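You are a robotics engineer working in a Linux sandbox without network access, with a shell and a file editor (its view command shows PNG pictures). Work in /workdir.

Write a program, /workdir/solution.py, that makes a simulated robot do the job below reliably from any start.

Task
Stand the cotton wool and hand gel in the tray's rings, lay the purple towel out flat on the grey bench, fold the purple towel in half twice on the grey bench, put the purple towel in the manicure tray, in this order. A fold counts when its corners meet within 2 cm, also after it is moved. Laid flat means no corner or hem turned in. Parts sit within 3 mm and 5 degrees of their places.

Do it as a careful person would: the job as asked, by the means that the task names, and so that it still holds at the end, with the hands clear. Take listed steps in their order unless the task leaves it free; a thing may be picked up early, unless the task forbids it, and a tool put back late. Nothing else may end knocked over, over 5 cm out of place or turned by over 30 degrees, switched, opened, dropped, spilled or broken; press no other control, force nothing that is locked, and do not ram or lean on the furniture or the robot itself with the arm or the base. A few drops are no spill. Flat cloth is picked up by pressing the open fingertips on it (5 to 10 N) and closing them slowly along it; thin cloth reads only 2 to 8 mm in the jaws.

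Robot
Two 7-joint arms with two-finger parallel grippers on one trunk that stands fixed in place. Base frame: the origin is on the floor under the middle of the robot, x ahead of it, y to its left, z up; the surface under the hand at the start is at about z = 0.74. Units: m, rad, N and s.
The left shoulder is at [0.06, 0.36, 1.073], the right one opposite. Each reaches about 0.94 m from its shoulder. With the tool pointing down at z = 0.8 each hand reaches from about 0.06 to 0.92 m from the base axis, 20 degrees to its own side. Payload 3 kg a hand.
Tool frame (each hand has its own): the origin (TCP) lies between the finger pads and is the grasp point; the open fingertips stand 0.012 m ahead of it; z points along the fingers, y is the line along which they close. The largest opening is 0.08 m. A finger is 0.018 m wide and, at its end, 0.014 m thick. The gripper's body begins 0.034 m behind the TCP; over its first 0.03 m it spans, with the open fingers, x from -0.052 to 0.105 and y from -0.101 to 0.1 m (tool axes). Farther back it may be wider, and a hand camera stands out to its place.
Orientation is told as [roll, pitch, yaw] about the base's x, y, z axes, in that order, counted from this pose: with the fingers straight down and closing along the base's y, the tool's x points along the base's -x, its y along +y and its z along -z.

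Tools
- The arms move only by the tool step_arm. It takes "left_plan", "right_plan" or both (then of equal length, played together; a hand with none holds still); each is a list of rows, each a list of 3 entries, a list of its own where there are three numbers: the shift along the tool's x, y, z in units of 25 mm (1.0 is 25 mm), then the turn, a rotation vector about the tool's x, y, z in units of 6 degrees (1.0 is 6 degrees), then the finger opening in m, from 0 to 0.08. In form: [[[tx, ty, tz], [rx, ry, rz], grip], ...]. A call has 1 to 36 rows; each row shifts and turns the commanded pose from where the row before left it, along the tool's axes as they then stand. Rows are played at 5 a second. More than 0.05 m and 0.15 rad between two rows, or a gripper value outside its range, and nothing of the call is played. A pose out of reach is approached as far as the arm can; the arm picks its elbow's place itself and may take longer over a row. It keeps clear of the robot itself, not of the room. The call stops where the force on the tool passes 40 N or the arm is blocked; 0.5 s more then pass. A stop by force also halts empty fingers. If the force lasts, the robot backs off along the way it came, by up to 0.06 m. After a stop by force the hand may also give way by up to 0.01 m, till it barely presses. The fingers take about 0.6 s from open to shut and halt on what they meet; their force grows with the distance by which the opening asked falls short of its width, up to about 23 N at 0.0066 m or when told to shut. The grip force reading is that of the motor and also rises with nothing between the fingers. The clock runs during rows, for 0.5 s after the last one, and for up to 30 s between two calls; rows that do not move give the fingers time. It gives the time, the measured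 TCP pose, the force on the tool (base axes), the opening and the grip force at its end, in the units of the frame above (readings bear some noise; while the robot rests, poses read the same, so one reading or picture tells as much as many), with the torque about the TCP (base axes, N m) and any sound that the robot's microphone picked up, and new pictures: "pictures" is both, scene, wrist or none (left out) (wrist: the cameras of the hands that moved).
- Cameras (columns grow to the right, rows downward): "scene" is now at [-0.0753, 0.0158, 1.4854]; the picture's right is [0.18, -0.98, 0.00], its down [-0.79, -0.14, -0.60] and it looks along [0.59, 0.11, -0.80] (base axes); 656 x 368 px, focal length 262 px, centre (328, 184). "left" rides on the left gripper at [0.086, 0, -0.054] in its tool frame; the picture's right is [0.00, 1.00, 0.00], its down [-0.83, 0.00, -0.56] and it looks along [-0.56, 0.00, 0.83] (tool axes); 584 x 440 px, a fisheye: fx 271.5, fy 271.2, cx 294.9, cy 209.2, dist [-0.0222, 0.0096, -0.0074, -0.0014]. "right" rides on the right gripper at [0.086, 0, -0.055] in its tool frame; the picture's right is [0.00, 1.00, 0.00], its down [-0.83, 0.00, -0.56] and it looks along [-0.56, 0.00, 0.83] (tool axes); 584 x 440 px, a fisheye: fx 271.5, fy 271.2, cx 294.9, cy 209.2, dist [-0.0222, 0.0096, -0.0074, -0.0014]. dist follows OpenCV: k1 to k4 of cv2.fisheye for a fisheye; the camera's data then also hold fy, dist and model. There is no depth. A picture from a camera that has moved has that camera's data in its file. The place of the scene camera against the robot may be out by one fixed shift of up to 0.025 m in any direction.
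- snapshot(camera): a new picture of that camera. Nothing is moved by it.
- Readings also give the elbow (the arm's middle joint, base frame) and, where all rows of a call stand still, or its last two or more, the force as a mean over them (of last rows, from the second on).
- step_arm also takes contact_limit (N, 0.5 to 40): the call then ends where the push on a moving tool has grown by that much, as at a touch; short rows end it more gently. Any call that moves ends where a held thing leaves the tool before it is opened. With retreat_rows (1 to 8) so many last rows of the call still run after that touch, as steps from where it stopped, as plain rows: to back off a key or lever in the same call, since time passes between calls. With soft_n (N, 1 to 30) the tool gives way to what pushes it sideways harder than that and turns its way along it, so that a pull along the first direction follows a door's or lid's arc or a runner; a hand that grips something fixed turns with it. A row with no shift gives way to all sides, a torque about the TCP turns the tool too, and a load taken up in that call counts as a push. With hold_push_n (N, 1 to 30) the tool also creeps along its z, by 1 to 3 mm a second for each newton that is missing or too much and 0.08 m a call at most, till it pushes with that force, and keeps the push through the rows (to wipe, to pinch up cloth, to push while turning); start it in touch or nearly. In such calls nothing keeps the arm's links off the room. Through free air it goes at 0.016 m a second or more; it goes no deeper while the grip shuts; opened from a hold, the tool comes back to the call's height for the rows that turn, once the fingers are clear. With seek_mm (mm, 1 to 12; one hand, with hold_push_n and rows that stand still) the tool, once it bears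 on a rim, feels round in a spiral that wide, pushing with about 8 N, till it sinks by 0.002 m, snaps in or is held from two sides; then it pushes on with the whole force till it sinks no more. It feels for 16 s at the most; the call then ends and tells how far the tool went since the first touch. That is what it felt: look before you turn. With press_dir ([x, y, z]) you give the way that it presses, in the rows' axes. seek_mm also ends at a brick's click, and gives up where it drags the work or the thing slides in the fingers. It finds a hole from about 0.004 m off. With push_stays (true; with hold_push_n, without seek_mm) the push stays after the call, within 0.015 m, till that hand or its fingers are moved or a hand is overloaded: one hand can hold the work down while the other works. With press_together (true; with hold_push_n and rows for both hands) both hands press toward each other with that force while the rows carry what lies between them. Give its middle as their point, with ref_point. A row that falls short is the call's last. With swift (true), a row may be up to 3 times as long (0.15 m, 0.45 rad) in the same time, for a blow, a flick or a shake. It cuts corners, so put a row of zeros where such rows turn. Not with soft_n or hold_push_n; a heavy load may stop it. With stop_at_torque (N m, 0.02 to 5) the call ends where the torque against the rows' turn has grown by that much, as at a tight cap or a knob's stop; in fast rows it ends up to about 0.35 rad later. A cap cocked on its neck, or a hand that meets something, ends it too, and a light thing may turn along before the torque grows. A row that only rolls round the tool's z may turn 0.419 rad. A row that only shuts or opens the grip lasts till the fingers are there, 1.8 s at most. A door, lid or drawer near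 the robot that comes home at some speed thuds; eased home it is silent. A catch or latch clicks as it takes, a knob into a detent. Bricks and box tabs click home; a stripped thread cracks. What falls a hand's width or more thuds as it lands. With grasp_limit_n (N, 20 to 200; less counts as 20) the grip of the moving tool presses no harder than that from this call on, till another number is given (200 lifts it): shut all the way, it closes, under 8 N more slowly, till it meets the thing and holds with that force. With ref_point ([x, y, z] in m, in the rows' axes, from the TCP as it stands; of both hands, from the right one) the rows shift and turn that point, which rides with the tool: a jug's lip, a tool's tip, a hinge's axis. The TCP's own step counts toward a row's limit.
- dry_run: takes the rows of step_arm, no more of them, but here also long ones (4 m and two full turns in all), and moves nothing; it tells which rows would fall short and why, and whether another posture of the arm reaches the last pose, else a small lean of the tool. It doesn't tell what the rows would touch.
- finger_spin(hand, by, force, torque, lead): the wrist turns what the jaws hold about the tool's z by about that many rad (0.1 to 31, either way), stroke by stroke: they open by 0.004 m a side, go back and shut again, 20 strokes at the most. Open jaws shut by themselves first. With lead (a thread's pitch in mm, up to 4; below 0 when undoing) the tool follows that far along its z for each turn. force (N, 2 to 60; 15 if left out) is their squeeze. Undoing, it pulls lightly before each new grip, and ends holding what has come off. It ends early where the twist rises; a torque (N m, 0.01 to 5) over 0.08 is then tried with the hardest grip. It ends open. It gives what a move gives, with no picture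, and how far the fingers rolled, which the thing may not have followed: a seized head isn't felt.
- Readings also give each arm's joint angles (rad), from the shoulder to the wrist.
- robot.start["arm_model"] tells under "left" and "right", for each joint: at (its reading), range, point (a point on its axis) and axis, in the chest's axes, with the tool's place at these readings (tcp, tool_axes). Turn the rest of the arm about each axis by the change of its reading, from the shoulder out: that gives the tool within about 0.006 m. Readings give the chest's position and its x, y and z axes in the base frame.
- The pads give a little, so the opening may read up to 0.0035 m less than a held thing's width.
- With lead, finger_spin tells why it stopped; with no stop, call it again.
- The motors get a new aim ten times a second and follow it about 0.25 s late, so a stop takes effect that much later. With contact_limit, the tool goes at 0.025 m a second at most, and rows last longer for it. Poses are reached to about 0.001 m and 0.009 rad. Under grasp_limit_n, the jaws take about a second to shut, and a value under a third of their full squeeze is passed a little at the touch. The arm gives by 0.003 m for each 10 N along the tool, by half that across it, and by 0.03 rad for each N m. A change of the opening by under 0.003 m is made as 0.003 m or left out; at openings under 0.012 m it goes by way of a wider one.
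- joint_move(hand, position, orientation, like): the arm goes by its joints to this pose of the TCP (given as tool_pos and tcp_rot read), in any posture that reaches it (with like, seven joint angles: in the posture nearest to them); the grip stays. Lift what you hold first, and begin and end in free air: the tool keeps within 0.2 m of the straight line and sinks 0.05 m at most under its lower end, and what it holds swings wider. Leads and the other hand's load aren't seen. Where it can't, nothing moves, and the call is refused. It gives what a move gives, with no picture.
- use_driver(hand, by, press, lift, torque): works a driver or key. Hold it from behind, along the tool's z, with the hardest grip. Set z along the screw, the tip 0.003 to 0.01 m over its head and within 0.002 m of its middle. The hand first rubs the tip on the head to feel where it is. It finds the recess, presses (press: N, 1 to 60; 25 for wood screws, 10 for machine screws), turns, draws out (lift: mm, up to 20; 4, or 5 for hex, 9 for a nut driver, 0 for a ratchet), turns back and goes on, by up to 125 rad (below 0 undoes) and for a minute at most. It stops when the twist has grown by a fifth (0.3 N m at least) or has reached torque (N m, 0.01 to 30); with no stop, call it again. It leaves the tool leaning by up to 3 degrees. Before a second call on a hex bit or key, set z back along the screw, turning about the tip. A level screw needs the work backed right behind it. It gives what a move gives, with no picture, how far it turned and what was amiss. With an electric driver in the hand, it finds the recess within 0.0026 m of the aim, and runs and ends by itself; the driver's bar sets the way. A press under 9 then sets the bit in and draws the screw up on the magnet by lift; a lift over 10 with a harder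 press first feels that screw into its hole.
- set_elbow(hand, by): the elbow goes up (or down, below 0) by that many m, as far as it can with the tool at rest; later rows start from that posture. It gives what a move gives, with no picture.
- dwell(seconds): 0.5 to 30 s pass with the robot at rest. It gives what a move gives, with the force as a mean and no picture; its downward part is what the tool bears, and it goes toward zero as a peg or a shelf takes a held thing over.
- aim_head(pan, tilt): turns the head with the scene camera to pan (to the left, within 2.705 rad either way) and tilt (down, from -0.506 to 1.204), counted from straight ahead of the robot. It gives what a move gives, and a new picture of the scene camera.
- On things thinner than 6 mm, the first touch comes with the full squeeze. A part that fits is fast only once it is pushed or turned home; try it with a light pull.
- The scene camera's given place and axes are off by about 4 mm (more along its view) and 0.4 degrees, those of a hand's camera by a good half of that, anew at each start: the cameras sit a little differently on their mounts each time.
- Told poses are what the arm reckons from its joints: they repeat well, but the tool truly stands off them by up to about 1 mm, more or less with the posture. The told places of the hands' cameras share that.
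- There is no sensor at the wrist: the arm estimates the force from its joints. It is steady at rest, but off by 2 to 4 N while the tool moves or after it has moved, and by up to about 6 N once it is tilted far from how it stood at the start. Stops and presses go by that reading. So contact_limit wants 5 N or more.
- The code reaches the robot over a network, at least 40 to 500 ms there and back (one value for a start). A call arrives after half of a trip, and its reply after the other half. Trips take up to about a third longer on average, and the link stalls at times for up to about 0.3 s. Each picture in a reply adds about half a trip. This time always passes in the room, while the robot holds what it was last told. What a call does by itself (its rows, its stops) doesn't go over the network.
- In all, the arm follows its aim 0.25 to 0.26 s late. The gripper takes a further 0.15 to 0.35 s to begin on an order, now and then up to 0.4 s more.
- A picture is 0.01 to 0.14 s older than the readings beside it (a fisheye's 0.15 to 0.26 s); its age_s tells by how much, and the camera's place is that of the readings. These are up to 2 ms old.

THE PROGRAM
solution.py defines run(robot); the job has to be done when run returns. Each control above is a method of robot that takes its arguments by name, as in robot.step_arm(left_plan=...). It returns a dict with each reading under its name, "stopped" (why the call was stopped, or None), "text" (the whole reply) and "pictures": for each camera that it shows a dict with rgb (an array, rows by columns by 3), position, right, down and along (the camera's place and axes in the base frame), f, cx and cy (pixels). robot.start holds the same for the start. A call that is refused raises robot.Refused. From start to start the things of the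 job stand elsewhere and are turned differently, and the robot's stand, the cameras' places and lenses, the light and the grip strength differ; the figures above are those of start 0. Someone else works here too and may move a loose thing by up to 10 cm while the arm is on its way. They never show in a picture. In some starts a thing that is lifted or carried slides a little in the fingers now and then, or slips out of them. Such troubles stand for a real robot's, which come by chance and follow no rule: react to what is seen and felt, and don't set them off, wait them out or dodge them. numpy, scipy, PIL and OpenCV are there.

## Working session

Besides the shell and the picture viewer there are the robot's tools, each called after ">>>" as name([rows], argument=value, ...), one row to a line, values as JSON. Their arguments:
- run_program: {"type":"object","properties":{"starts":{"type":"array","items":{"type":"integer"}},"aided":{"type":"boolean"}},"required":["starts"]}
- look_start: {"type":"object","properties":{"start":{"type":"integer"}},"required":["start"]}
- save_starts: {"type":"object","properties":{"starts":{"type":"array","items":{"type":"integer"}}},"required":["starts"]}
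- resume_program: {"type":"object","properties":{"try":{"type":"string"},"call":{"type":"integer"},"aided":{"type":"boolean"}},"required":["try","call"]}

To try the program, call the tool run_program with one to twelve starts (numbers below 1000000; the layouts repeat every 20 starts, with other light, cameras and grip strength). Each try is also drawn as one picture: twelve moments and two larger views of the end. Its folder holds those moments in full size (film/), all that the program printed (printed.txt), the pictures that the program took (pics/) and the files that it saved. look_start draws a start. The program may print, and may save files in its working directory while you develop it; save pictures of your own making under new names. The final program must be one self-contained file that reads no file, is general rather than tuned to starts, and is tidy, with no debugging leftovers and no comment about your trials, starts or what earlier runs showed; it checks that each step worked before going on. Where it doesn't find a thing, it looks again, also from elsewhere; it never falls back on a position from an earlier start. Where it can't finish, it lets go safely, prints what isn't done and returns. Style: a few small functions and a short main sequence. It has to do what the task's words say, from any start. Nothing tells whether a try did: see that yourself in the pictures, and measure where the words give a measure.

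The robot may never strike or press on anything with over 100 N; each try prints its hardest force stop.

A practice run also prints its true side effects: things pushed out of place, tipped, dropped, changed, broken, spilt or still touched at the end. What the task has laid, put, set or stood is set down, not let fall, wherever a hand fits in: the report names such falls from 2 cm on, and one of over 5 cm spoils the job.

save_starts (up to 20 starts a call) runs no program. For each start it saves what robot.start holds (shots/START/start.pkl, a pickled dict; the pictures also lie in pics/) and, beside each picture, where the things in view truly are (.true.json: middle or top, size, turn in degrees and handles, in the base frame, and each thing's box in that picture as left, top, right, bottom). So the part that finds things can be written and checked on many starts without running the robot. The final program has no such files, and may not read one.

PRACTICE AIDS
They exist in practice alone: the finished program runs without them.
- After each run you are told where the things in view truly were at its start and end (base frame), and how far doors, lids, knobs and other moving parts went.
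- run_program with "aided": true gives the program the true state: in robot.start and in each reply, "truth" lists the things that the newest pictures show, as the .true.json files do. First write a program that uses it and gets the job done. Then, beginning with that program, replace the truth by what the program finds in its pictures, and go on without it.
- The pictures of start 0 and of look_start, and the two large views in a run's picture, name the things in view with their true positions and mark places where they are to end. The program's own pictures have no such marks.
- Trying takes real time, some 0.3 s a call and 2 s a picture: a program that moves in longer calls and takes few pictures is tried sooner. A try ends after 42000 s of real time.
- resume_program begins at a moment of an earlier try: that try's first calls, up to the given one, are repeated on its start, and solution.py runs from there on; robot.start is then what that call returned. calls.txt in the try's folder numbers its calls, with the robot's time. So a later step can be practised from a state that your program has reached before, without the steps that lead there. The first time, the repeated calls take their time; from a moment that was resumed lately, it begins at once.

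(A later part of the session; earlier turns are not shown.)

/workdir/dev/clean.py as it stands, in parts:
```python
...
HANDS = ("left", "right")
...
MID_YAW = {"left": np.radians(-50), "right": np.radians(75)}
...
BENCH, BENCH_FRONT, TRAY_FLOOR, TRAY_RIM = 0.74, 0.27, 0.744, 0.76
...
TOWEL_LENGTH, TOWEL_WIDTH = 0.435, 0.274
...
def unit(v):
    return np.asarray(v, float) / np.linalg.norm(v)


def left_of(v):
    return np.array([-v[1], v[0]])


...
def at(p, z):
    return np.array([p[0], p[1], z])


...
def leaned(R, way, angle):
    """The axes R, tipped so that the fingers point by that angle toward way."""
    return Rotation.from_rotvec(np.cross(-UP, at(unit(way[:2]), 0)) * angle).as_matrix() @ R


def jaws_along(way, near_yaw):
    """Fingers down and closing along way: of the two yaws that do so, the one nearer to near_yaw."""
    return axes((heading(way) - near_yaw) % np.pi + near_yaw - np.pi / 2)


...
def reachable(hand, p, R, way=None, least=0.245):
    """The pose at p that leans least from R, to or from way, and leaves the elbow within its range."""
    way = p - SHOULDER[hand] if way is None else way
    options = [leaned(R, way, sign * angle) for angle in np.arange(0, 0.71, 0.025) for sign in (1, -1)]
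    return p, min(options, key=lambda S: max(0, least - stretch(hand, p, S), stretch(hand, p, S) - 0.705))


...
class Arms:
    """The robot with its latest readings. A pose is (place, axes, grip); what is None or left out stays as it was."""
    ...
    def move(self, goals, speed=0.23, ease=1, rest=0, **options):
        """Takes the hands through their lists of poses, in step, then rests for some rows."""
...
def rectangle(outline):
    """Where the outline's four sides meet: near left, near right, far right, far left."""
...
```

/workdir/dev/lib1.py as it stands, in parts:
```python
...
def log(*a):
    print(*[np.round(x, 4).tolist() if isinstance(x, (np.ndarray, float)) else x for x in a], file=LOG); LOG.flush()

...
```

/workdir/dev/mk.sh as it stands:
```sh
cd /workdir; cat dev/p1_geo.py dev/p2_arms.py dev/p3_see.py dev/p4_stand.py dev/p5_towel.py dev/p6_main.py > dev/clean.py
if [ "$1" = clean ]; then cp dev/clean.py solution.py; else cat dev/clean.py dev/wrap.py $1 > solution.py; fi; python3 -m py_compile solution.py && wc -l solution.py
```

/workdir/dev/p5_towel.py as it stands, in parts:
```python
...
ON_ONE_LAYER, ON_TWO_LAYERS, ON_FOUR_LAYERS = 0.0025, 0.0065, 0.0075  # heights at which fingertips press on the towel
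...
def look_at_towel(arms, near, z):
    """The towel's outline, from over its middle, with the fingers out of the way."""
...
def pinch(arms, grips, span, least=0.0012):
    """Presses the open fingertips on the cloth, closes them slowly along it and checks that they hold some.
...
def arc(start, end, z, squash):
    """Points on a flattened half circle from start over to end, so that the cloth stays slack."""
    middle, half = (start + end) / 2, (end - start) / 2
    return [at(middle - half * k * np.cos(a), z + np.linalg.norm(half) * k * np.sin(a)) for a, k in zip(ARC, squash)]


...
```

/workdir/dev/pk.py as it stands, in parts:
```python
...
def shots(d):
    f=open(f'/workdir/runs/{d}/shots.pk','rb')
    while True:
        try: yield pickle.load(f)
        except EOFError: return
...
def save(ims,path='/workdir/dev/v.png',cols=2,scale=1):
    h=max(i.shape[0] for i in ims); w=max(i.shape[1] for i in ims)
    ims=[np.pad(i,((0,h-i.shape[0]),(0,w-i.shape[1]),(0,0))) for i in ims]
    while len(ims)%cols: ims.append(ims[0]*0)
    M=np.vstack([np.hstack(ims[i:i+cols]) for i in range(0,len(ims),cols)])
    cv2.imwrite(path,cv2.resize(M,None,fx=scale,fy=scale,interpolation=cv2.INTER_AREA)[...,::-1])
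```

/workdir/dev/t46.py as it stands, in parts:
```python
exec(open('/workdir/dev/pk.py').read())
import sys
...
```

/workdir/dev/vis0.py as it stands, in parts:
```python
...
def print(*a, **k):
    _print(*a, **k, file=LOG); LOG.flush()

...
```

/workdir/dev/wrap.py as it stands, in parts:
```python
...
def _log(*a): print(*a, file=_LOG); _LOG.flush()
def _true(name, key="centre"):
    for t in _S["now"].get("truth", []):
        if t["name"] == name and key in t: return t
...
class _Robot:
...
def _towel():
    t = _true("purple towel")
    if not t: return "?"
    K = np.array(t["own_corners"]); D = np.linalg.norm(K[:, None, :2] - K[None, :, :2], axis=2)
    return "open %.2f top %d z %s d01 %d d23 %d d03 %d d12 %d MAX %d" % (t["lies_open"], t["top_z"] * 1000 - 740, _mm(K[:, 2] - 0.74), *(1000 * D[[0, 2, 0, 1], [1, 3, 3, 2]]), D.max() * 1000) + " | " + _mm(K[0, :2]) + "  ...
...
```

```bash
cd /workdir; for r in 026_start180 029_start220 030_start240; do echo "=== $r"; awk '/^def fold_lengthwise/,/^def slide_stack/' runs/$r/solution.py | grep -v '^$' | grep -v '"""' | head -42 | cut -c1-190; done; awk '/^def pinch/,/^def edge_grip/' runs/029_start220/solution.py | grep -v '^$' | cut -c1-190
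```

```text
=== 026_start180
def fold_lengthwise(arms, outline):
    near_left, near_right, far_right, far_left = rectangle(outline)
    along = unit(far_left + far_right - near_left - near_right)
    over, depth = left_of(along), 0.042
    grips = {"left": (near_right + 0.018 * along, over, jaws_along(over, 0)),
             "right": (far_right - 0.018 * along, over, jaws_along(over, np.pi))}
    ends = {"left": near_left + 0.028 * along - 0.049 * over, "right": far_left - 0.013 * along - 0.04 * over}
    arms.move({"left": [([0.38, near_right[1] + 0.3, 0.9], axes(-0.5)), (at(grips["left"][0] + 0.05 * over, CLEAR), grips["left"][2])],
               "right": [(at(grips["right"][0], 0.9), axes(2.4)), (at(grips["right"][0] + 0.02 * over, CLEAR), grips["right"][2])]})
    pinch(arms, grips, span=depth + 0.01, depth=depth)
    expect_cloth(arms, HANDS)
    def pose(hand, p, grip=None):
        return *reachable(hand, p, grips[hand][2], along, 0.24), grip
    arms.move({hand: [pose(hand, p) for p in arc(grips[hand][0] + depth * over, end, 0.76, (0.97, 0.92, 0.9, 0.94, 0.98, 1))]
               + [pose(hand, at(end, 0.767))] for hand, end in ends.items()}, speed=0.12, ease=2)
    arms.play({hand: [pose(hand, at(end + over * (opening - 0.004) / 2, 0.767), opening)
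                      for opening in (0.016, 0.028, 0.04, 0.05, 0.05, 0.05)] for hand, end in ends.items()})
    brush = [(0.023, 0.773, 0.05), (0.068, 0.773, 0.03), (0.072, 0.8, 0.03), (0.02, 0.88, 0.03)]
    arms.move({hand: [pose(hand, at(end + s * over, z), grip) for s, z, grip in brush] for hand, end in ends.items()}, speed=0.08)
def fold_across(arms, outline):
    _, near_crease, far_crease, far = rectangle(outline)
    along, depth, span, lean = unit(far_crease - near_crease), 0.04, 0.048, 0.1
    line = near_crease + 0.092 * left_of(along)
    ahead, aside = ((outline - line) @ way for way in (along, left_of(along)))
    start = line + (ahead[np.abs(aside) < 0.01].min() + depth) * along
    end = line + ((far - line) @ along - 0.053) * along
    hand = nearer_hand(end)
    R = jaws_along(along, MID_YAW[hand])
    S = leaned(R, along, lean)
    def closing(opening):
        p = at(start, BENCH + 0.0065) - at(along * np.cos(lean), np.sin(lean)) * opening / 2 - FINGERTIP * S[:, 2]
        return p, S, opening * (opening > 0.0125)
    arms.travel({hand: (closing(span)[0] + 0.025 * UP, S, span)})
    arms.move({hand: [closing(span)]}, speed=0.05)
    arms.play({hand: [closing(opening) for opening in [*np.linspace(span, 0.008, 8)[1:], 0.008, 0.008]]})
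    expect_cloth(arms, [hand], 0.005)
    way = zip([*arc(start, end, 0.765, (0.95, 0.87, 0.88, 0.94, 0.98, 1)), at(end, 0.778)], (lean, 0.08, 0.04, 0, 0, 0, 0))
    arms.move({hand: [reachable(hand, p, leaned(R, along, tilt), X, 0.24) for p, tilt in way]}, speed=0.14, ease=2)
    arms.move({hand: [(at(end + 0.012 * along, 0.778), R, 0.04)]}, speed=0.02, rest=1)
    brush = [(0.07, 0.778), (0.082, 0.803), (0.02, 0.9)]
    arms.move({hand: [reachable(hand, at(end + s * along, z), R, X) for s, z in brush]}, speed=0.08)
def slide_stack(arms, crease, way, goal, outward):
=== 029_start220
def fold_lengthwise(arms, outline):
    tips = [corner.tip for corner in corners_of(outline)]
    near_left, near_right, far_right, far_left = (min(tips, key=lambda tip: distance(tip, p)) for p in rectangle(outline))
    along = unit(far_left + far_right - near_left - near_right)
    over, depth = left_of(along), 0.042
    grips = {"left": (near_right + 0.018 * along, over, jaws_along(over, 0)),
             "right": (far_right - 0.018 * along, over, jaws_along(over, np.pi))}
    ends = {"left": near_left + 0.028 * along - 0.048 * over, "right": far_left - 0.0125 * along - 0.037 * over}
    arms.move({"left": [([0.38, near_right[1] + 0.3, 0.9], axes(-0.5)), (at(grips["left"][0] + 0.05 * over, CLEAR), grips["left"][2])],
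               "right": [(at(grips["right"][0], 0.9), axes(2.4)), (at(grips["right"][0] + 0.02 * over, CLEAR), grips["right"][2])]})
    pinch(arms, grips, depth + 0.01, depth)
    def pose(hand, p, grip=None):
        return *reachable(hand, p, grips[hand][2], along, 0.24), grip
    arms.move({hand: [pose(hand, p) for p in arc(grips[hand][0] + depth * over, end, 0.76, (0.97, 0.92, 0.9, 0.94, 0.98, 1))]
               + [pose(hand, at(end, 0.767))] for hand, end in ends.items()}, speed=0.12, ease=2)
    arms.play({hand: [pose(hand, at(end + over * (opening - 0.004) / 2, 0.767), opening)
                      for opening in (0.016, 0.028, 0.04, 0.05, 0.05, 0.05)] for hand, end in ends.items()})
    brush = [(0.023, 0.773, 0.05), (0.068, 0.773, 0.03), (0.072, 0.8, 0.03), (0.02, 0.88, 0.03)]
    arms.move({hand: [pose(hand, at(end + s * over, z), grip) for s, z, grip in brush] for hand, end in ends.items()}, speed=0.08)
def fold_across(arms, outline):
    _, near_crease, far_crease, _ = rectangle(outline)
    along = unit(far_crease - near_crease)
    line = near_crease + 0.092 * left_of(along)
    ahead, aside = ((outline - line) @ way for way in (along, left_of(along)))
    edge = line + ahead[np.abs(aside) < 0.01].min() * along
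    start, end = edge + 0.04 * along, edge + (TOWEL_LENGTH - 0.047) * along
    hand = nearer_hand(end)
    R = jaws_along(along, MID_YAW[hand])
    scoop(arms, hand, R, at(start, BENCH + 0.0065), along, 0.048)
    expect_cloth(arms, [hand], 0.005)
    way = zip([*arc(start, end, 0.765, (0.95, 0.87, 0.88, 0.94, 0.98, 1)), at(end, 0.778)], (0.1, 0.08, 0.04, 0, 0, 0, 0))
    arms.move({hand: [reachable(hand, p, leaned(R, along, lean), X, 0.24) for p, lean in way]}, speed=0.14, ease=2)
    arms.move({hand: [(at(end + 0.012 * along, 0.778), R, 0.04)]}, speed=0.02, rest=1)
    brush = [(0.07, 0.778), (0.082, 0.803), (0.02, 0.9)]
    arms.move({hand: [reachable(hand, at(end + s * along, z), R, X) for s, z in brush]}, speed=0.08)
def slide_stack(arms, crease, way, goal, outward):
=== 030_start240
def fold_lengthwise(arms, outline):
    tips = [corner.tip for corner in corners_of(outline)]
    near_left, near_right, far_right, far_left = (min(tips, key=lambda tip: distance(tip, p)) for p in rectangle(outline))
    along = unit(far_left + far_right - near_left - near_right)
    over = left_of(along)
    starts = {"left": near_right + 0.018 * along + 0.042 * over, "right": far_right - 0.018 * along + 0.042 * over}
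    ends = {"left": near_left + 0.03 * along - 0.046 * over, "right": far_left - 0.01 * along - 0.035 * over}
    grips = {"left": edge_grip(starts["left"], over, 0), "right": edge_grip(starts["right"], over, np.pi)}
    def pose(hand, p, grip=None):
        return *reachable(hand, p, grips[hand][1], along, 0.24), grip
    arms.move({"left": [([0.38, near_right[1] + 0.3, 0.9], axes(-0.5)), (at(starts["left"], CLEAR), grips["left"][1])],
               "right": [(at(starts["right"], 0.9), axes(2.4)), (at(starts["right"], CLEAR), grips["right"][1])]})
    pinch(arms, grips, 0.052)
    arms.move({hand: [pose(hand, p) for p in arc(starts[hand], end, 0.76, (0.97, 0.92, 0.9, 0.94, 0.98, 1))]
               + [pose(hand, at(end, 0.767))] for hand, end in ends.items()}, speed=0.12, ease=2)
    arms.play({hand: [pose(hand, at(end + over * (opening - 0.004) / 2, 0.767), opening)
                      for opening in (0.016, 0.028, 0.04, 0.05, 0.05, 0.05)] for hand, end in ends.items()})
    brush = [(0.023, 0.773, 0.05), (0.068, 0.773, 0.03), (0.072, 0.8, 0.03), (0.02, 0.88, 0.03)]
    arms.move({hand: [pose(hand, at(end + s * over, z), grip) for s, z, grip in brush] for hand, end in ends.items()}, speed=0.08)
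def fold_across(arms, outline):
    _, near_crease, far_crease, _ = rectangle(outline)
    along = unit(far_crease - near_crease)
    line = near_crease + 0.092 * left_of(along)
    ahead, aside = ((outline - line) @ way for way in (along, left_of(along)))
    edge = line + ahead[np.abs(aside) < 0.01].min() * along
    start, end = edge + 0.04 * along, edge + (TOWEL_LENGTH - 0.047) * along
    hand = nearer_hand(end)
    R = jaws_along(along, MID_YAW[hand])
    pinch(arms, {hand: (at(start, BENCH + ON_TWO_LAYERS), leaned(R, along, 0.1), at(along, 0.1))}, 0.048, 0.005)
    way = zip([*arc(start, end, 0.765, (0.95, 0.87, 0.88, 0.94, 0.98, 1)), at(end, 0.778)], (0.1, 0.08, 0.04, 0, 0, 0, 0))
    arms.move({hand: [reachable(hand, p, leaned(R, along, lean), X, 0.24) for p, lean in way]}, speed=0.14, ease=2)
    arms.move({hand: [(at(end + 0.012 * along, 0.778), R, 0.04)]}, speed=0.02, rest=1)
    brush = [(0.07, 0.778), (0.082, 0.803), (0.02, 0.9)]
    arms.move({hand: [reachable(hand, at(end + s * along, z), R, X) for s, z in brush]}, speed=0.08)
def slide_stack(arms, crease, way, tray, goal, outward):
def pinch(arms, grips, span, depth):
    """Pinches up a pleat with each hand, given a point of the cloth's edge, the way in from it and the tool's axes.
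    The inner finger stays at depth while the outer one sweeps in over the edge.
    """
    def pose(hand, opening, rise=0.0):
        edge, inward, R = grips[hand]
        return at(edge + inward * (depth - opening / 2), PINCH_HEIGHT + rise), R, opening * (opening > 0.0141)
    arms.move({hand: [(*reachable(hand, *pose(hand, span, 0.06)[:2]), span), pose(hand, span, 0.02)] for hand in grips})
    arms.move({hand: [pose(hand, span)] for hand in grips}, speed=0.05)
    arms.play({hand: [pose(hand, opening) for opening in [*np.linspace(span, 0.005, 6)[1:], 0.005, 0.005]] for hand in grips})
    arms.play({hand: [pose(hand, 0.005, rise) for rise in (0.0015, 0.003, 0.003)] for hand in grips})
    expect_cloth(arms, grips)
def scoop(arms, hand, R, inner, way, span):
    """Takes several layers by their end: one finger presses on them at inner, the other sweeps them up from the bench."""
    lean = (inner[2] - BENCH - 0.0017) / span
    S = leaned(R, way, lean)
    def pose(opening):
        return inner - at(way, lean) * opening / 2 - FINGERTIP * S[:, 2], S, opening * (opening > 0.0125)
    arms.travel({hand: (pose(span)[0] + 0.035 * UP, S, span)})
    arms.move({hand: [pose(span)]}, speed=0.05)
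    arms.play({hand: [pose(opening) for opening in [*np.linspace(span, 0.008, round(span / 0.01) + 3)[1:], 0.008, 0.008]]})
def expect_cloth(arms, hands, least=0.0012):
    if min(map(arms.opening, hands)) < least:
        raise Setback("the towel is not in the fingers")
def hem_corners(outline, favour):
    """The two corners, left one first, that look most like the ends of a short hem; at best one on the favoured side."""
    def doubt(pair):
        run = (pair[1].index - pair[0].index) % len(outline) * 0.001
        return abs(run - TOWEL_WIDTH) / 0.015 + sum(
            max(0, np.degrees(c.angle) - 88) / 4 + max(0, c.blunt - 0.003) / 0.001 - c.tip @ favour / 0.2 for c in pair)
    pairs = [pair for pair in permutations(corners_of(outline), 2) if abs(pair[0].tip[1] - pair[1].tip[1]) > 0.15]
    if not pairs:
        raise Setback("no hem of the towel is to be seen")
    first, second = min(pairs, key=doubt)
    ends = [(first.tip, first.fore, first.back), (second.tip, second.back, second.fore)]
    return sorted(ends, key=lambda end: -end[0][1])
def lay_flat(arms, corners, lane):
    """Lifts the towel by two corners till it hangs free, and lays it down taut, away from the robot."""
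    grips = {}
    for hand, (tip, hem, side) in zip(HANDS, corners):
        inward = left_of(hem) * np.sign(left_of(hem) @ side)
        grips[hand] = tip + 0.016 * hem, inward, jaws_along(inward, MID_YAW[hand])
    arms.travel({hand: reachable(hand, at(tip, CLEAR), R) for hand, (tip, _, R) in grips.items()})
    pinch(arms, grips, 0.04, 0.03)
    def together(way, half=0.119, **options):
        arms.move({hand: [reachable(hand, np.array([x, lane + y, z]), jaws_along(X, MID_YAW[hand]), X, 0.26)
                          for x, z in way] for hand, y in zip(HANDS, (half, -half))}, **options)
    together([(0.44, 0.88), (0.38, 1.05), (0.27, 1.2)], 0.113, speed=0.17, ease=5, rest=5)
    together([(0.285, 1.175), (0.345, 1.13), (0.43, 1.08), (0.52, 1.0), (0.61, 0.88), (0.675, 0.79), (0.70, 0.77),
              (0.725, 0.765)], 0.117, speed=0.15, ease=3)
    arms.move({hand: [(None, None, 0.035)] for hand in HANDS})
    together([(0.76, 0.766), (0.775, 0.79), (0.72, 0.88)], speed=0.1)
def arc(start, end, z, squash):
    """Points on a flattened half circle from start over to end, so that the cloth stays slack."""
    middle, half = (start + end) / 2, (end - start) / 2
    return [at(middle - half * k * np.cos(a), z + np.linalg.norm(half) * k * np.sin(a)) for a, k in zip(ARC, squash)]
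def fold_lengthwise(arms, outline):
    """Takes the two right corners over to the left ones, the left hand near and the right hand far."""
    tips = [corner.tip for corner in corners_of(outline)]
    near_left, near_right, far_right, far_left = (min(tips, key=lambda tip: distance(tip, p)) for p in rectangle(outline))
    along = unit(far_left + far_right - near_left - near_right)
    over, depth = left_of(along), 0.042
    grips = {"left": (near_right + 0.018 * along, over, jaws_along(over, 0)),
             "right": (far_right - 0.018 * along, over, jaws_along(over, np.pi))}
    ends = {"left": near_left + 0.028 * along - 0.048 * over, "right": far_left - 0.0125 * along - 0.037 * over}
    arms.move({"left": [([0.38, near_right[1] + 0.3, 0.9], axes(-0.5)), (at(grips["left"][0] + 0.05 * over, CLEAR), grips["left"][2])],
               "right": [(at(grips["right"][0], 0.9), axes(2.4)), (at(grips["right"][0] + 0.02 * over, CLEAR), grips["right"][2])]})
    pinch(arms, grips, depth + 0.01, depth)
    def pose(hand, p, grip=None):
        return *reachable(hand, p, grips[hand][2], along, 0.24), grip
    arms.move({hand: [pose(hand, p) for p in arc(grips[hand][0] + depth * over, end, 0.76, (0.97, 0.92, 0.9, 0.94, 0.98, 1))]
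               + [pose(hand, at(end, 0.767))] for hand, end in ends.items()}, speed=0.12, ease=2)
    arms.play({hand: [pose(hand, at(end + over * (opening - 0.004) / 2, 0.767), opening)
                      for opening in (0.016, 0.028, 0.04, 0.05, 0.05, 0.05)] for hand, end in ends.items()})
    brush = [(0.023, 0.773, 0.05), (0.068, 0.773, 0.03), (0.072, 0.8, 0.03), (0.02, 0.88, 0.03)]
    arms.move({hand: [pose(hand, at(end + s * over, z), grip) for s, z, grip in brush] for hand, end in ends.items()}, speed=0.08)
def fold_across(arms, outline):
    """Takes the strip's near end over to its far end."""
    _, near_crease, far_crease, _ = rectangle(outline)
    along = unit(far_crease - near_crease)
    line = near_crease + 0.092 * left_of(along)
    ahead, aside = ((outline - line) @ way for way in (along, left_of(along)))
    edge = line + ahead[np.abs(aside) < 0.01].min() * along
    start, end = edge + 0.04 * along, edge + (TOWEL_LENGTH - 0.047) * along
    hand = nearer_hand(end)
    R = jaws_along(along, MID_YAW[hand])
    scoop(arms, hand, R, at(start, BENCH + 0.0065), along, 0.048)
    expect_cloth(arms, [hand], 0.005)
    way = zip([*arc(start, end, 0.765, (0.95, 0.87, 0.88, 0.94, 0.98, 1)), at(end, 0.778)], (0.1, 0.08, 0.04, 0, 0, 0, 0))
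    arms.move({hand: [reachable(hand, p, leaned(R, along, lean), X, 0.24) for p, lean in way]}, speed=0.14, ease=2)
    arms.move({hand: [(at(end + 0.012 * along, 0.778), R, 0.04)]}, speed=0.02, rest=1)
    brush = [(0.07, 0.778), (0.082, 0.803), (0.02, 0.9)]
    arms.move({hand: [reachable(hand, at(end + s * along, z), R, X) for s, z in brush]}, speed=0.08)
def slide_stack(arms, crease, way, goal, outward):
    """Presses on the folded towel and slides it, turning it first, till its crease end lies at goal."""
    def pose(crease, way, z=0.767):
        return reachable("left", at(crease + 0.05 * way, z), axes(heading(way)), way, 0.26)
    arms.travel({"left": (*pose(crease, way, 0.81), OPEN)})
    arms.move({"left": [pose(crease, way)]}, speed=0.06)
    if way @ outward < 0.8:
        arms.move({"left": [pose(crease, outward)]}, speed=0.1, ease=3)
        way = outward
    out = outward * max(0.0, (goal - crease) @ outward)
    arms.move({"left": [pose(crease + 0.8 * out, unit(way + outward)), pose(0.7 * (crease + out) + 0.3 * goal, outward),
                        pose(goal, outward)]}, speed=0.1, ease=2)
    arms.move({"left": [pose(goal, outward, 0.82)]}, speed=0.1)
def draw_in(arms, crease, way, tray, outward):
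    """Takes the folded towel by its crease end and draws it over the rim, into the well."""
    well, yaw = tray.place(WELL_PLACE), -np.pi / 2 - tray.way[0]
    scoop(arms, "left", jaws_along(way, yaw), at(crease + 0.064 * way, BENCH + 0.009), way, OPEN)
    expect_cloth(arms, ["left"], 0.009)
    def pose(s, z, grip=None):
        return *reachable("left", at(well + s * outward, z), jaws_along(outward, yaw), outward), grip
    start = (arms.pos("left")[:2] - well) @ outward
    way_in = [(start - 0.01, 0.795), (start - 0.035, 0.82), (0.1, 0.82), (0, 0.81), (-0.05, 0.79), (-0.07, 0.783), (-0.06, 0.776)]
    arms.move({"left": [pose(*mark) for mark in way_in]}, speed=0.07, ease=2)
    arms.play({"left": [pose(-0.052 - opening / 2, 0.776, opening) for opening in [*np.linspace(0.016, OPEN, 8)[1:], OPEN, OPEN]]})
    arms.move({"left": [pose(-0.095, 0.81), pose(-0.05, 0.9)]}, speed=0.08)
def stow(arms, near, tray):
    """Slides the folded towel to the end of the tray's well and draws it in."""
    way = X
    for _ in range(6):
        try:
            tray = survey(arms, tray.middle)[0]
            outward = left_of(tray.way) * np.sign(left_of(tray.way) @ (X - Y))
            well = tray.place(WELL_PLACE)
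            goal = well + (TRAY_SIZE[1] / 2 + 0.022) * outward
            crease, way, size = look_at_stack(arms, near, way)
            if tray.covers(crease + way * size[0] / 2, 0):
                break
            if distance(crease, goal) > 0.015 or way @ outward < 0.99:
                slide_stack(arms, crease, way, goal, outward)
                crease, way, size = look_at_stack(arms, goal + 0.11 * outward, outward)
            near = crease + way * size[0] / 2
            if distance(crease, goal) < 0.015 and way @ outward > 0.99:
                draw_in(arms, crease, way, tray, outward)
                near = well
        except Setback:
            let_go(arms)
    else:
        raise Setback("the towel could not be drawn into the tray")
    if not tray.covers(crease + way * size[0], 0) or np.any(size > [0.29, 0.18]):
        raise Setback("the towel does not lie neatly inside the tray")
def lies_as(outline, length, width, slack):
    """Whether the outline is a sharp-cornered rectangle of that size, with its length pointing away from the robot."""
    _, along, size = box(outline)
    if along @ X < 0.95 or np.abs(size - [length, width]).max() > 2 * slack:
        return False
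    corners = rectangle(outline)
    sides = np.linalg.norm(corners - np.roll(corners, 1, axis=0), axis=1)
    blunt = max(np.linalg.norm(outline - corner, axis=1).min() for corner in corners)
    return np.abs(sides - [length, width] * 2).max() < slack and blunt < 0.7 * slack
# ---------------------------------------------------------------- the job
def fold_towel(arms, tray):
    """Does the step that the towel's shape calls for, till it lies folded twice. Gives its middle."""
    near = rough_place(arms, "right", "purple")
    lane, stage = free_lane(arms, tray, near), 0
    shapes = [(TOWEL_LENGTH, TOWEL_WIDTH, 0.013), (TOWEL_LENGTH, TOWEL_WIDTH / 2, 0.03), (TOWEL_LENGTH / 2, TOWEL_WIDTH / 2, 0.04)]
    for attempt in range(10):
        try:
            outline = look_at_towel(arms, near, BENCH + 0.004 + 0.003 * max(0, stage - 1))
            while stage and not lies_as(outline, *shapes[stage - 1]):
                stage -= 1
            near = box(outline)[0]
            if stage == 0:
                lay_flat(arms, hem_corners(outline, X if attempt % 2 else -X), lane)
                near = np.array([0.54, lane])
            elif stage == 1:
                fold_lengthwise(arms, outline)
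                near = near + TOWEL_WIDTH / 4 * Y
            elif stage == 2:
                fold_across(arms, outline)
                near = near + TOWEL_LENGTH / 4 * X
            else:
                return near
            stage += 1
        except Setback:
            let_go(arms)
    raise Setback("the towel did not come to lie as it should")
def run(robot):
    arms = Arms(robot)
    left = ["stand the things in their rings", "lay out and fold the towel", "put the towel in the tray"]
    try:
        tray = stand_things(arms)
        left.pop(0)
        near = fold_towel(arms, tray)
        left.pop(0)
        stow(arms, near, tray)
        arms.travel({})
    except (Setback, robot.Refused) as why:
        print(f"Not done: {'; '.join(left)} ({why})")
        with suppress(Setback, robot.Refused):
            let_go(arms)
# ======== practice only: logging wrapper ========
import pickle as _pk, sys as _sys, time as _time, traceback as _tb
_LOG = open("log.txt", "w"); _SHOTS = []; _S = {}
def _mm(v): return " ".join("%d" % round(x * 1000) for x in np.ravel(v))
def _log(*a): print(*a, file=_LOG); _LOG.flush()
def _true(name, key="centre"):
    for t in _S["now"].get("truth", []):
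        if t["name"] == name and key in t: return t
def _chain():
    f, names = _sys._getframe(2), []
    while f:
        if f.f_code.co_name in _WATCH + ["look_at_towel", "free_lane", "survey", "look_down"]: names.append(f.f_code.co_name)
        f = f.f_back
    return names[0] if names else "?"
class _Robot:
    def __init__(s, r): s.r, s.start, s.Refused, s.n = r, r.start, r.Refused, 0; _S["now"] = r.start
    def __getattr__(s, name):
        def call(**kw):
            s.n += 1; now = _S["now"] = getattr(s.r, name)(**kw); _S["n"] = s.n; who = _chain()
            if now.get("stopped"): _log("  STOP", s.n, who, now["stopped"].split(";")[0].split("): ")[-1][:60])
            if "out of reach" in now["text"]: _log("  REACH", s.n, who, [l[:160] for l in now["text"].split("\n") if "out of reach" in l], now["left_joint angles"], now["right_joint angles"]
            if kw.get("pictures"):
                _SHOTS.append(("%d %s" % (s.n, who), now["pictures"], now.get("truth"), {k: v for k, v in now.items() if k.startswith(("left", "right"))}))
                _pk.dump(_SHOTS[-1], _S.setdefault("f", open("shots.pk", "wb")) if "f" not in _S else _S["f"]); _S["f"].flush()
            return now
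        return call
def _towel():
    t = _true("purple towel")
    if not t: return "?"
    K = np.array(t["own_corners"]); D = np.linalg.norm(K[:, None, :2] - K[None, :, :2], axis=2)
    return "open %.2f top %d z %s d01 %d d23 %d d03 %d d12 %d MAX %d" % (t["lies_open"], t["top_z"] * 1000 - 740, _mm(K[:, 2] - 0.74), *(1000 * D[[0, 2, 0, 1], [1, 3, 3, 2]]), D.max() * 1000
def _things():
    return " ".join("%s(%s t%s)" % (n[:3], _mm(t["centre"]), t["tilt"]) for n in ("cotton wool jar", "hand gel bottle", "manicure tray") for t in [_true(n)] if t)
def _note(name, args, out):
    A = args[0]
    if name in ("lay_flat", "fold_lengthwise", "fold_across", "slide_stack", "draw_in"): return _towel()
    if name == "lying_in":
        t = _true("cotton wool jar" if args[1] is JAR else "hand gel bottle")
        return "deg %.0f err %s" % (np.degrees(heading(out[1])), _mm(out[0] + out[1] * args[1].height / 2 - t["centre"][:2]) if t else "?")
    if name == "scoop": return None
    if name == "pinch": return "o " + _mm([A.opening(h) * 10 for h in args[1]])
    if name == "expect_cloth": return None if len(args[1]) > 1 else "o " + _mm([A.opening(h) * 10 for h in args[1]])
    if name == "look_at_stack": return "%s deg %.0f size %s" % (_mm(out[0]), np.degrees(heading(out[1])), _mm(out[2]))
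    if name == "free_lane": return _mm(out) + " mounts " + " / ".join(_mm(m * 10) for m in A.mount.values())
    if name == "lies_as":
        t, k = _true("purple towel"), rectangle(args[0]); _, along, size = box(args[0])
        err = ", ".join(_mm(c - min(np.array(t["own_corners"])[:, :2], key=lambda q: distance(q, c))) for c in k) if t else ""
        return "%s size %s deg %.0f blunt %s err %s" % (out, _mm(size), np.degrees(heading(along)), _mm([np.linalg.norm(args[0] - c, axis=1).min() for c in k]), err)
    if name == "take": return "o %.1f yaw %.0f" % (A.opening("left") * 1000, np.degrees(split_yaw("left", A.rot("left"))[0]))
    if name == "carry": return "n %d slid %s" % (len(args[2]), _mm(out - args[1].hold))
    if name == "seat": return "at " + _mm(A.pos("left") - args[1] - args[2] * UP)
    if name in ("stand_things", "let_go", "set_upright"): return _things()
    return ""
_WATCH = ["stand_things", "set_upright", "lying_in", "take", "carry", "seat", "let_go", "free_lane", "lay_flat", "fold_lengthwise", "fold_across", "slide_stack", "draw_in", "pinch", "scoop",
def _watch(name, f):
    def g(*args, **kw):
        try: out = f(*args, **kw)
        except Setback as e:
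            _log(" ", _S.get("n"), name, "SETBACK", str(e)[:70]); raise
        note = _note(name, args, out)
        if note is not None: _log(_S.get("n"), "%ds" % _S["now"]["t"], name, note)
        return out
    return g
for _n in _WATCH: globals()[_n] = _watch(_n, globals()[_n])
_run = run
def run(robot):
    try: _run(_Robot(robot))
    except Exception: _log(_tb.format_exc())
    _log("END", "%ds" % _S["now"]["t"], _things(), _towel())
TRAYS = np.array([[0.489, 0.246], [0.558, 0.272], [0.559, 0.149], [0.504, 0.308], [0.477, 0.251], [0.454, 0.253], [0.557, 0.162], [0.534, 0.255], [0.497, 0.242], [0.438, 0.243], [0.464, 0.25
def _layout(robot):
    c = next(t for t in robot.start["truth"] if t["name"] == "manicure tray" and "centre" in t)["centre"][:2]
    return int(np.argmin(np.linalg.norm(TRAYS - c, axis=1)))
def _K(): return np.array(_true("purple towel")["own_corners"])
def _rel(way):
    K = _K(); d = K[[3, 0, 1], :2] - K[2, :2]
    return "a %s c %s M %d" % (_mm(d @ way), _mm(d @ left_of(way)), 1000 * np.linalg.norm(K[:, None, :2] - K[None, :, :2], axis=2).max())
def stand_things(arms): return survey(arms, rough_place(arms, "left", "pink"))[0]
VARS = [(.028, .760, .01), (.034, .759, .01), (.028, .760, 0.0), (.022, .759, .01)]
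def draw_in(arms, crease, way, tray, outward):
    margin, z, aside = VARS[_layout(arms.robot) % 4]
    well, yaw = tray.place(WELL_PLACE), -np.pi / 2 - tray.way[0]
    R, mid, r0 = jaws_along(way, yaw), crease + (margin + .04) * way + aside * left_of(way), _rel(way)
    arms.travel({"left": (at(mid, z + .04), R, OPEN)})
    arms.move({"left": [(at(mid, z),)]}, speed=0.05); f0 = arms.now["left_wrist_force"][2]
    arms.play({"left": [(at(mid, z), R, o * (o > .0141)) for o in [*np.linspace(OPEN, .008, 10)[1:], .008, .008]]})
    f1 = arms.now["left_wrist_force"][2]
    arms.play({"left": [(at(mid, z + d), R, 0) for d in (.0015, .003, .003)]})
    o, r1 = arms.opening("left"), _rel(way)
    def pose(s, z, grip=None): return *reachable("left", at(well + s * outward + aside * left_of(outward), z), jaws_along(outward, yaw), outward), grip
    start = (arms.pos("left")[:2] - well) @ outward
    way_in = [(start - 0.008, 0.8), (start - 0.03, 0.825), (0.1, 0.82), (0.02, 0.815), (-0.04, 0.8), (-0.025, 0.78), (-0.02, 0.769)]
    arms.move({"left": [pose(*mark) for mark in way_in]}, speed=0.07, ease=2)
    r2, f2 = _rel(outward), arms.now["left_wrist_force"][2]
    arms.play({"left": [pose(-0.011 - opening / 2, 0.769, opening) for opening in [*np.linspace(0.018, OPEN, 9)[1:], OPEN, OPEN]]})
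    arms.move({"left": [pose(-0.053, 0.81), pose(-0.05, 0.9)]}, speed=0.08)
    _log("TRIAL m%d z%d s%d o%.1f f%.0f %.0f %.0f" % (margin * 1000, z * 1000, aside * 1000, o * 1000, f0, f1, f2), r0, ">", r1, ">", r2, ">", _rel(outward))
draw_in = _watch("draw_in", draw_in)
```

```bash
cd /workdir
cat > dev/x6.py <<'E'
def run(robot):
    try:
        arms = Arms(_Robot(robot)); _log(_towel())
        outline = look_at_towel(arms, np.array(_true("purple towel")["centre"][:2]), BENCH + 0.007)
        _, near_crease, far_crease, _ = rectangle(outline)
        along = unit(far_crease - near_crease)
        line = near_crease + 0.092 * left_of(along)
        ahead, aside = ((outline - line) @ way for way in (along, left_of(along)))
        edge = line + ahead[np.abs(aside) < 0.01].min() * along
        start, end = edge + 0.04 * along, edge + (TOWEL_LENGTH - 0.047) * along
        hand = "right"
        R = jaws_along(along, MID_YAW[hand])
        pinch(arms, {hand: (at(start, BENCH + ON_TWO_LAYERS), leaned(R, along, 0.1), at(along, 0.1))}, 0.048, 0.005)
        way = zip([*arc(start, end, 0.765, (0.95, 0.87, 0.88, 0.94, 0.98, 1)), at(end, 0.778)], (0.1, 0.08, 0.04, 0, 0, 0, 0))
        for p, lean in way:
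            arms.move({hand: [reachable(hand, p, leaned(R, along, lean), X, 0.24)]}, speed=0.14, pictures="both")
        arms.move({hand: [(at(end + 0.012 * along, 0.778), R, 0.04)]}, speed=0.02, rest=1, pictures="both")
        brush = [(0.07, 0.778), (0.082, 0.803), (0.02, 0.9)]
        arms.move({hand: [reachable(hand, at(end + s * along, z), R, X) for s, z in brush]}, speed=0.08, pictures="both")
        _log(_towel())
    except Exception: _log(_tb.format_exc())
E
sh dev/mk.sh dev/x6.py; sed -n 54,58p runs/033_start305/calls.txt
```

```text
947 solution.py
54 125.8 s step_arm
55 128.7 s step_arm
56 132.7 s step_arm
57 135.0 s step_arm
58 136.4 s step_arm
```

>>> resume_program(try="033_start305", call=55, aided=true)

```text
start 305: the program ran to its end; ended at 155 s after 14 calls; force stops 0; side effects: none; picture: runs/034_start305/film.png
truly, at the start (base frame, m): manicure tray middle [0.454, 0.253, 0.75], turned -174.0 degrees; cotton wool jar middle [0.509, 0.51, 0.774], turned -90.0 degrees; hand gel bottle middle [0.419, 0.483, 0.784], turned -100.0 degrees; purple towel middle [0.456, -0.128, 0.76], its own corners [[0.514, -0.091, 0.743], [0.459, -0.02, 0.743], [0.356, -0.043, 0.744], [0.396, -0.303, 0.752]], 34% lying open; grey bench top [0.647, -0.31, 0.74], turned 90.0 degrees; manicure tray top [0.41, 0.248, 0.744], turned 6.0 degrees; black powder jar middle [0.546, -0.39, 0.761], turned -90.0 degrees; yellow powder jar middle [0.611, -0.39, 0.761], turned -90.0 degrees; green lacquer bottle middle [0.676, -0.39, 0.774], turned -90.0 degrees; purple powder jar middle [0.546, -0.455, 0.761], turned -90.0 degrees; red lacquer bottle middle [0.741, -0.39, 0.774], turned -90.0 degrees; beige powder jar middle [0.611, -0.455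, 0.761], turned -90.0 degrees; orange lacquer bottle middle [0.676, -0.455, 0.774], turned -90.0 degrees; blue lacquer bottle middle [0.741, -0.455, 0.774], turned -90.0 degrees; stepped side middle [0.639, -0.519, 0.801], turned -90.0 degrees
truly, at the end (base frame, m): manicure tray middle [0.454, 0.253, 0.75], turned -174.0 degrees; cotton wool jar middle [0.558, 0.204, 0.778], turned -89.0 degrees; hand gel bottle middle [0.547, 0.325, 0.788], turned -105.0 degrees; purple towel middle [0.684, -0.041, 0.752], its own corners [[0.801, 0.006, 0.756], [0.791, 0.002, 0.766], [0.79, 0.011, 0.743], [0.8, 0.006, 0.751]], 26% lying open; grey bench top [0.647, -0.31, 0.74], turned 90.0 degrees; manicure tray top [0.41, 0.248, 0.744], turned 6.0 degrees; yellow powder jar middle [0.611, -0.39, 0.761], turned -90.0 degrees; black powder jar middle [0.546, -0.39, 0.761], turned -90.0 degrees
```

```bash
cd /workdir/dev; cat ../runs/034_start305/log.txt | cut -c1-200; cat > t50.py <<'E'
import sys
exec(open('/workdir/dev/pk.py').read())
ims=[]
for tag,pics,truth,rd in list(shots(sys.argv[1]))[1:]:
    im=pics['right']['rgb'][60:440,90:500].copy(); im=np.uint8(255*(im/255.)**0.7); cv2.putText(im,tag,(5,20),0,0.6,(255,0,0),2); ims.append(im)
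save(ims,cols=3)
E
python3 t50.py 034_start305
```

```text
open 0.52 top 25 z 18 5 3 21 d01 17 d23 12 d03 427 d12 433 MAX 443 | 340 35 rel -16 -7, 417 -12, 427 -20
5 140s pinch o 62
open 0.26 top 42 z 16 26 3 11 d01 10 d23 11 d03 1 d12 9 MAX 12 | 801 6 rel -10 -4, -11 5, -1 0
```

View /workdir/dev/v.png

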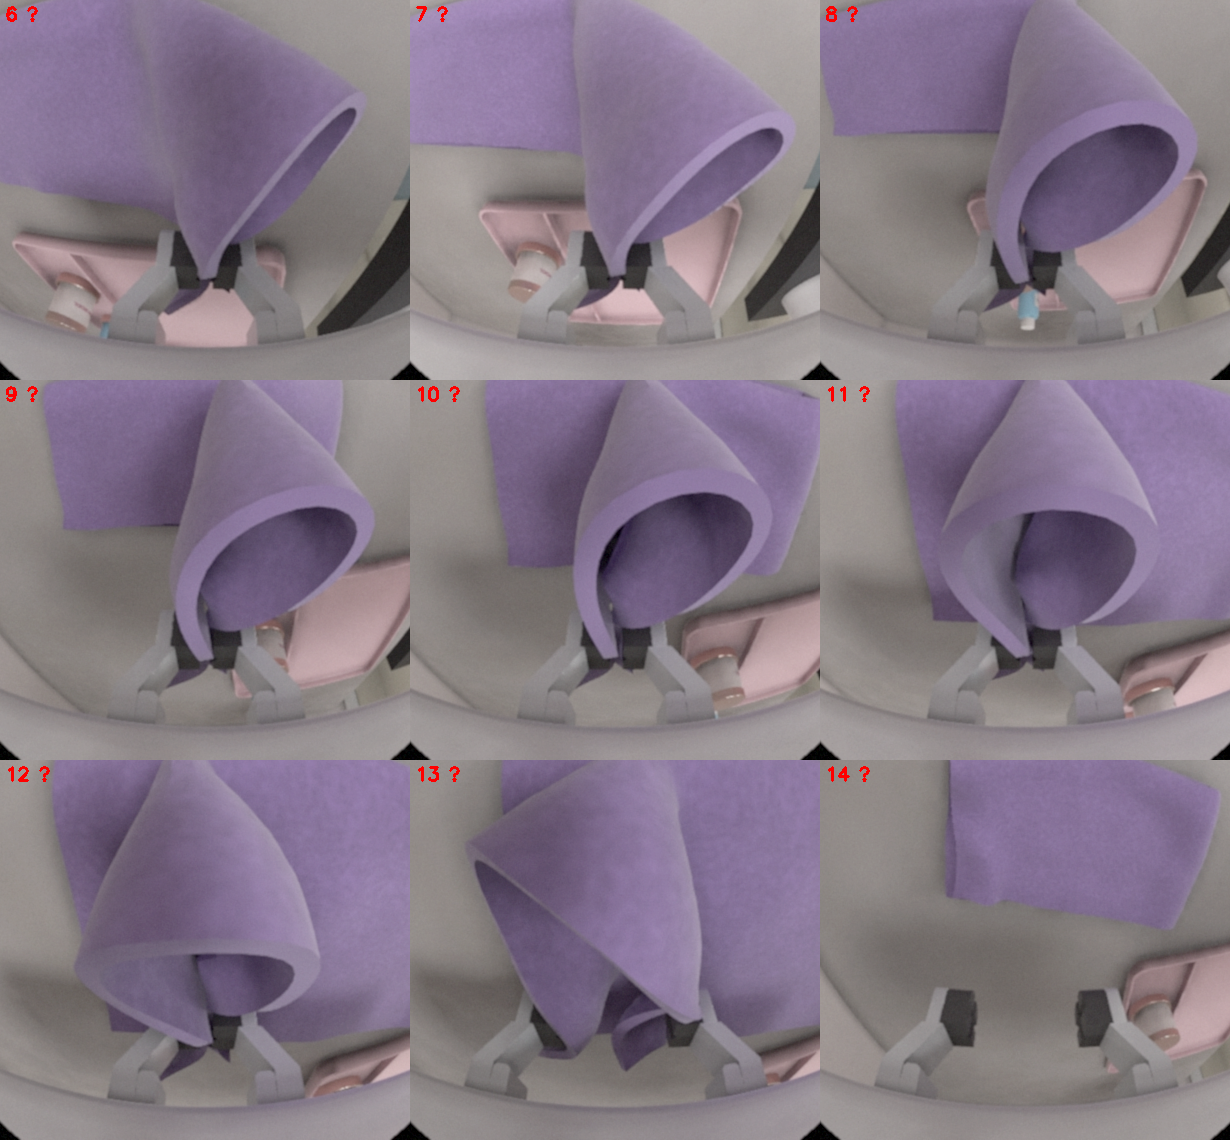

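```bash
cd /workdir/dev; cat > t51.py <<'E'
import sys,glob,re,numpy as np
def corners(l): return np.array([[0,0]]+[list(map(int,x.split())) for x in l.split('rel ')[1].split(',')])
def rot(v,deg): a=np.radians(deg); return v@np.array([[np.cos(a),-np.sin(a)],[np.sin(a),np.cos(a)]])
for run in sys.argv[1:]:
  out=[]
  for d in sorted(glob.glob(f'/workdir/runs/{run}_*')):
    f1=None
    for l in open(d+'/log.txt'):
        if 'lies_as True' in l: deg=int(re.search(r'deg (-?\d+)',l).group(1))
        m=re.search(r'(pinch|expect_cloth) o (\d+)$',l.strip())
        if m: o=int(m.group(2))
        if 'fold_lengthwise open' in l: K=rot(corners(l),deg); f1=K[1]
        if 'fold_across open' in l and f1 is not None:
            K=rot(corners(l),deg); D=np.linalg.norm(K[:,None]-K[None],axis=2).max()
            out.append((o,'%d:n%d,t%s,c1c2 %d/%d,M%d'%(o,-f1[0],l.split()[6],*(K[1]-K[2]),D)))
  print(run,' | '.join(x for _,x in sorted(out)))
E
python3 t51.py 026 028 029 030 031 033
```

```text
026 73:n10,t46,c1c2 -8/-5,M14 | 75:n5,t44,c1c2 -3/1,M14 | 77:n8,t43,c1c2 -9/4,M17 | 78:n13,t53,c1c2 13/-11,M22 | 79:n5,t45,c1c2 -4/0,M14 | 80:n13,t50,c1c2 -2/-9,M17 | 81:n4,t38,c1c2 -15/5,M20 | 81:n9,t42,c1c2 -1/-5,M14 | 82:n9,t42,c1c2 -3/1,M16 | 85:n7,t43,c1c2 -3/0,M13 | 87:n9,t46,c1c2 4/0,M11 | 88:n7,t45,c1c2 4/-4,M20
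028 68:n17,t46,c1c2 10/0,M10 | 73:n14,t46,c1c2 0/-3,M20 | 75:n6,t43,c1c2 4/-1,M18 | 77:n13,t45,c1c2 -1/-1,M10 | 78:n13,t48,c1c2 5/-4,M16 | 80:n11,t47,c1c2 -1/-5,M11 | 80:n11,t49,c1c2 1/-8,M14 | 80:n7,t43,c1c2 -3/5,M13 | 82:n7,t51,c1c2 0/-7,M16 | 85:n18,t47,c1c2 2/-4,M18 | 92:n9,t51,c1c2 -3/-6,M16 | 99:n55,t53,c1c2 -11/-12,M29
029 72:n8,t43,c1c2 0/3,M13 | 73:n12,t44,c1c2 2/-2,M11 | 74:n11,t46,c1c2 -5/-1,M11 | 74:n8,t43,c1c2 -3/-1,M15 | 75:n9,t43,c1c2 -2/1,M13 | 80:n9,t43,c1c2 -7/-1,M13 | 81:n10,t45,c1c2 -1/-1,M13 | 81:n13,t41,c1c2 -5/8,M18 | 81:n8,t43,c1c2 -5/0,M14 | 84:n13,t39,c1c2 -4/-1,M13 | 85:n11,t41,c1c2 -8/3,M16 | 113:n7,t44,c1c2 -6/0,M12
030 66:n13,t46,c1c2 3/-3,M14 | 68:n11,t49,c1c2 7/-1,M19 | 68:n13,t44,c1c2 -5/3,M14 | 68:n9,t48,c1c2 1/-4,M15 | 70:n11,t43,c1c2 -3/0,M13 | 70:n12,t45,c1c2 0/0,M11 | 72:n12,t46,c1c2 -4/0,M13 | 72:n13,t45,c1c2 0/4,M11 | 74:n13,t48,c1c2 8/-6,M18 | 77:n9,t46,c1c2 0/6,M17 | 81:n14,t48,c1c2 -9/-15,M21 | 82:n11,t45,c1c2 8/3,M18
031 66:n8,t44,c1c2 -4/10,M15 | 67:n11,t45,c1c2 2/5,M17 | 68:n14,t44,c1c2 11/0,M17 | 70:n12,t46,c1c2 -12/-7,M22 | 70:n18,t42,c1c2 -6/2,M6 | 71:n10,t44,c1c2 3/4,M15 | 73:n13,t46,c1c2 15/-4,M20 | 81:n11,t42,c1c2 -1/-1,M12 | 83:n13,t47,c1c2 3/-2,M7 | 85:n13,t45,c1c2 6/2,M16 | 85:n16,t45,c1c2 -9/0,M15
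033 65:n13,t45,c1c2 4/-2,M12 | 66:n11,t44,c1c2 3/0,M14 | 66:n11,t46,c1c2 7/2,M19 | 67:n9,t44,c1c2 8/-2,M19 | 70:n10,t45,c1c2 0/1,M14 | 74:n9,t42,c1c2 -4/2,M14 | 76:n11,t43,c1c2 10/3,M20 | 76:n11,t45,c1c2 -3/-3,M16 | 80:n15,t53,c1c2 -11/-17,M26 | 82:n9,t49,c1c2 2/-1,M17 | 84:n13,t47,c1c2 10/-10,M19 | 106:n14,t50,c1c2 -13/-19,M29
```

```bash
cd /workdir; cat > dev/x7.py <<'E'
def two_hands(arms, outline, lines=(0.112, 0.025), roll=0.25, pics=None):
    _, near_crease, far_crease, _ = rectangle(outline)
    along = unit(far_crease - near_crease); over = left_of(along)
    ahead, aside = ((outline - near_crease) @ way for way in (along, over))
    starts = {h: near_crease + s * over + (ahead[np.abs(aside - s) < 0.01].min() + 0.04) * along for h, s in zip(HANDS, lines)}
    travel = (TOWEL_LENGTH - 0.087) * along
    R = {h: leaned(jaws_along(along, MID_YAW[h]), over * s, roll) for h, s in zip(HANDS, (-1, 1))}
    pinch(arms, {h: (at(starts[h], BENCH + ON_TWO_LAYERS + 0.001), leaned(R[h], along, 0.1), at(along, 0.1)) for h in HANDS}, 0.048, 0.005)
    def way(h): return zip([*arc(starts[h], starts[h] + travel, 0.765, (0.95, 0.87, 0.88, 0.94, 0.98, 1)), at(starts[h] + travel, 0.778)], (0.1, 0.08, 0.04, 0, 0, 0, 0))
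    arms.move({h: [reachable(h, p, leaned(R[h], along, lean), X, 0.24) for p, lean in way(h)] for h in HANDS}, speed=0.14, ease=2, **pics)
    arms.move({h: [(at(starts[h] + travel + 0.012 * along, 0.778), R[h], 0.04)] for h in HANDS}, speed=0.02, rest=1, **pics)
    brush = [(0.07, 0.778), (0.082, 0.803), (0.02, 0.9)]
    arms.move({h: [reachable(h, at(starts[h] + travel + s * along, z), R[h], X) for s, z in brush] for h in HANDS}, speed=0.08, **pics)
def run(robot):
    try:
        arms = Arms(_Robot(robot)); _log(_towel())
        outline = look_at_towel(arms, np.array(_true("purple towel")["centre"][:2]), BENCH + 0.007)
        c = np.array(_true("purple towel")["centre"])
        _S["in"] = "fold_across"
        two_hands(arms, outline, pics=dict(pictures="both"))
        _log(_towel())
    except Exception: _log(_tb.format_exc()[-300:], _S["now"]["text"][:900])
E
sh dev/mk.sh dev/x7.py
```

```text
948 solution.py
```

>>> resume_program(try="033_start305", call=55, aided=true)

```text
start 305: the program ran to its end; ended at 144 s after 5 calls; force stops 0; side effects: mt towel is still touched; picture: runs/035_start305/film.png
truly, at the start (base frame, m): manicure tray middle [0.454, 0.253, 0.75], turned -174.0 degrees; cotton wool jar middle [0.509, 0.51, 0.774], turned -90.0 degrees; hand gel bottle middle [0.419, 0.483, 0.784], turned -100.0 degrees; purple towel middle [0.456, -0.128, 0.76], its own corners [[0.514, -0.091, 0.743], [0.459, -0.02, 0.743], [0.356, -0.043, 0.744], [0.396, -0.303, 0.752]], 34% lying open; grey bench top [0.647, -0.31, 0.74], turned 90.0 degrees; manicure tray top [0.41, 0.248, 0.744], turned 6.0 degrees; black powder jar middle [0.546, -0.39, 0.761], turned -90.0 degrees; yellow powder jar middle [0.611,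 -0.39, 0.761], turned -90.0 degrees; green lacquer bottle middle [0.676, -0.39, 0.774], turned -90.0 degrees; purple powder jar middle [0.546, -0.455, 0.761], turned -90.0 degrees; red lacquer bottle middle [0.741, -0.39, 0.774], turned -90.0 degrees; beige powder jar middle [0.611, -0.455, 0.761], turned -90.0 degrees; orange lacquer bottle middle [0.676, -0.455, 0.774], turned -90.0 degrees; blue lacquer bottle middle [0.741, -0.455, 0.774], turned -90.0 degrees; stepped side middle [0.639, -0.519, 0.801], turned -90.0 degrees
truly, at the end (base frame, m): manicure tray middle [0.454, 0.253, 0.75], turned -174.0 degrees; cotton wool jar middle [0.558, 0.204, 0.778], turned -89.0 degrees; hand gel bottle middle [0.547, 0.325, 0.788], turned -105.0 degrees; purple towel middle [0.541, -0.038, 0.747], its own corners [[0.363, 0.03, 0.767], [0.359, 0.02, 0.757], [0.751, 0.024, 0.743], [0.761, 0.015, 0.761]], 48% lying open; manicure tray top [0.41, 0.248, 0.744], turned 6.0 degrees; black powder jar middle [0.546, -0.39, 0.761], turned -90.0 degrees; yellow powder jar middle [0.611, -0.39, 0.761], turned -90.0 degrees; purple powder jar middle [0.546, -0.455, 0.761], turned -90.0 degrees
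```

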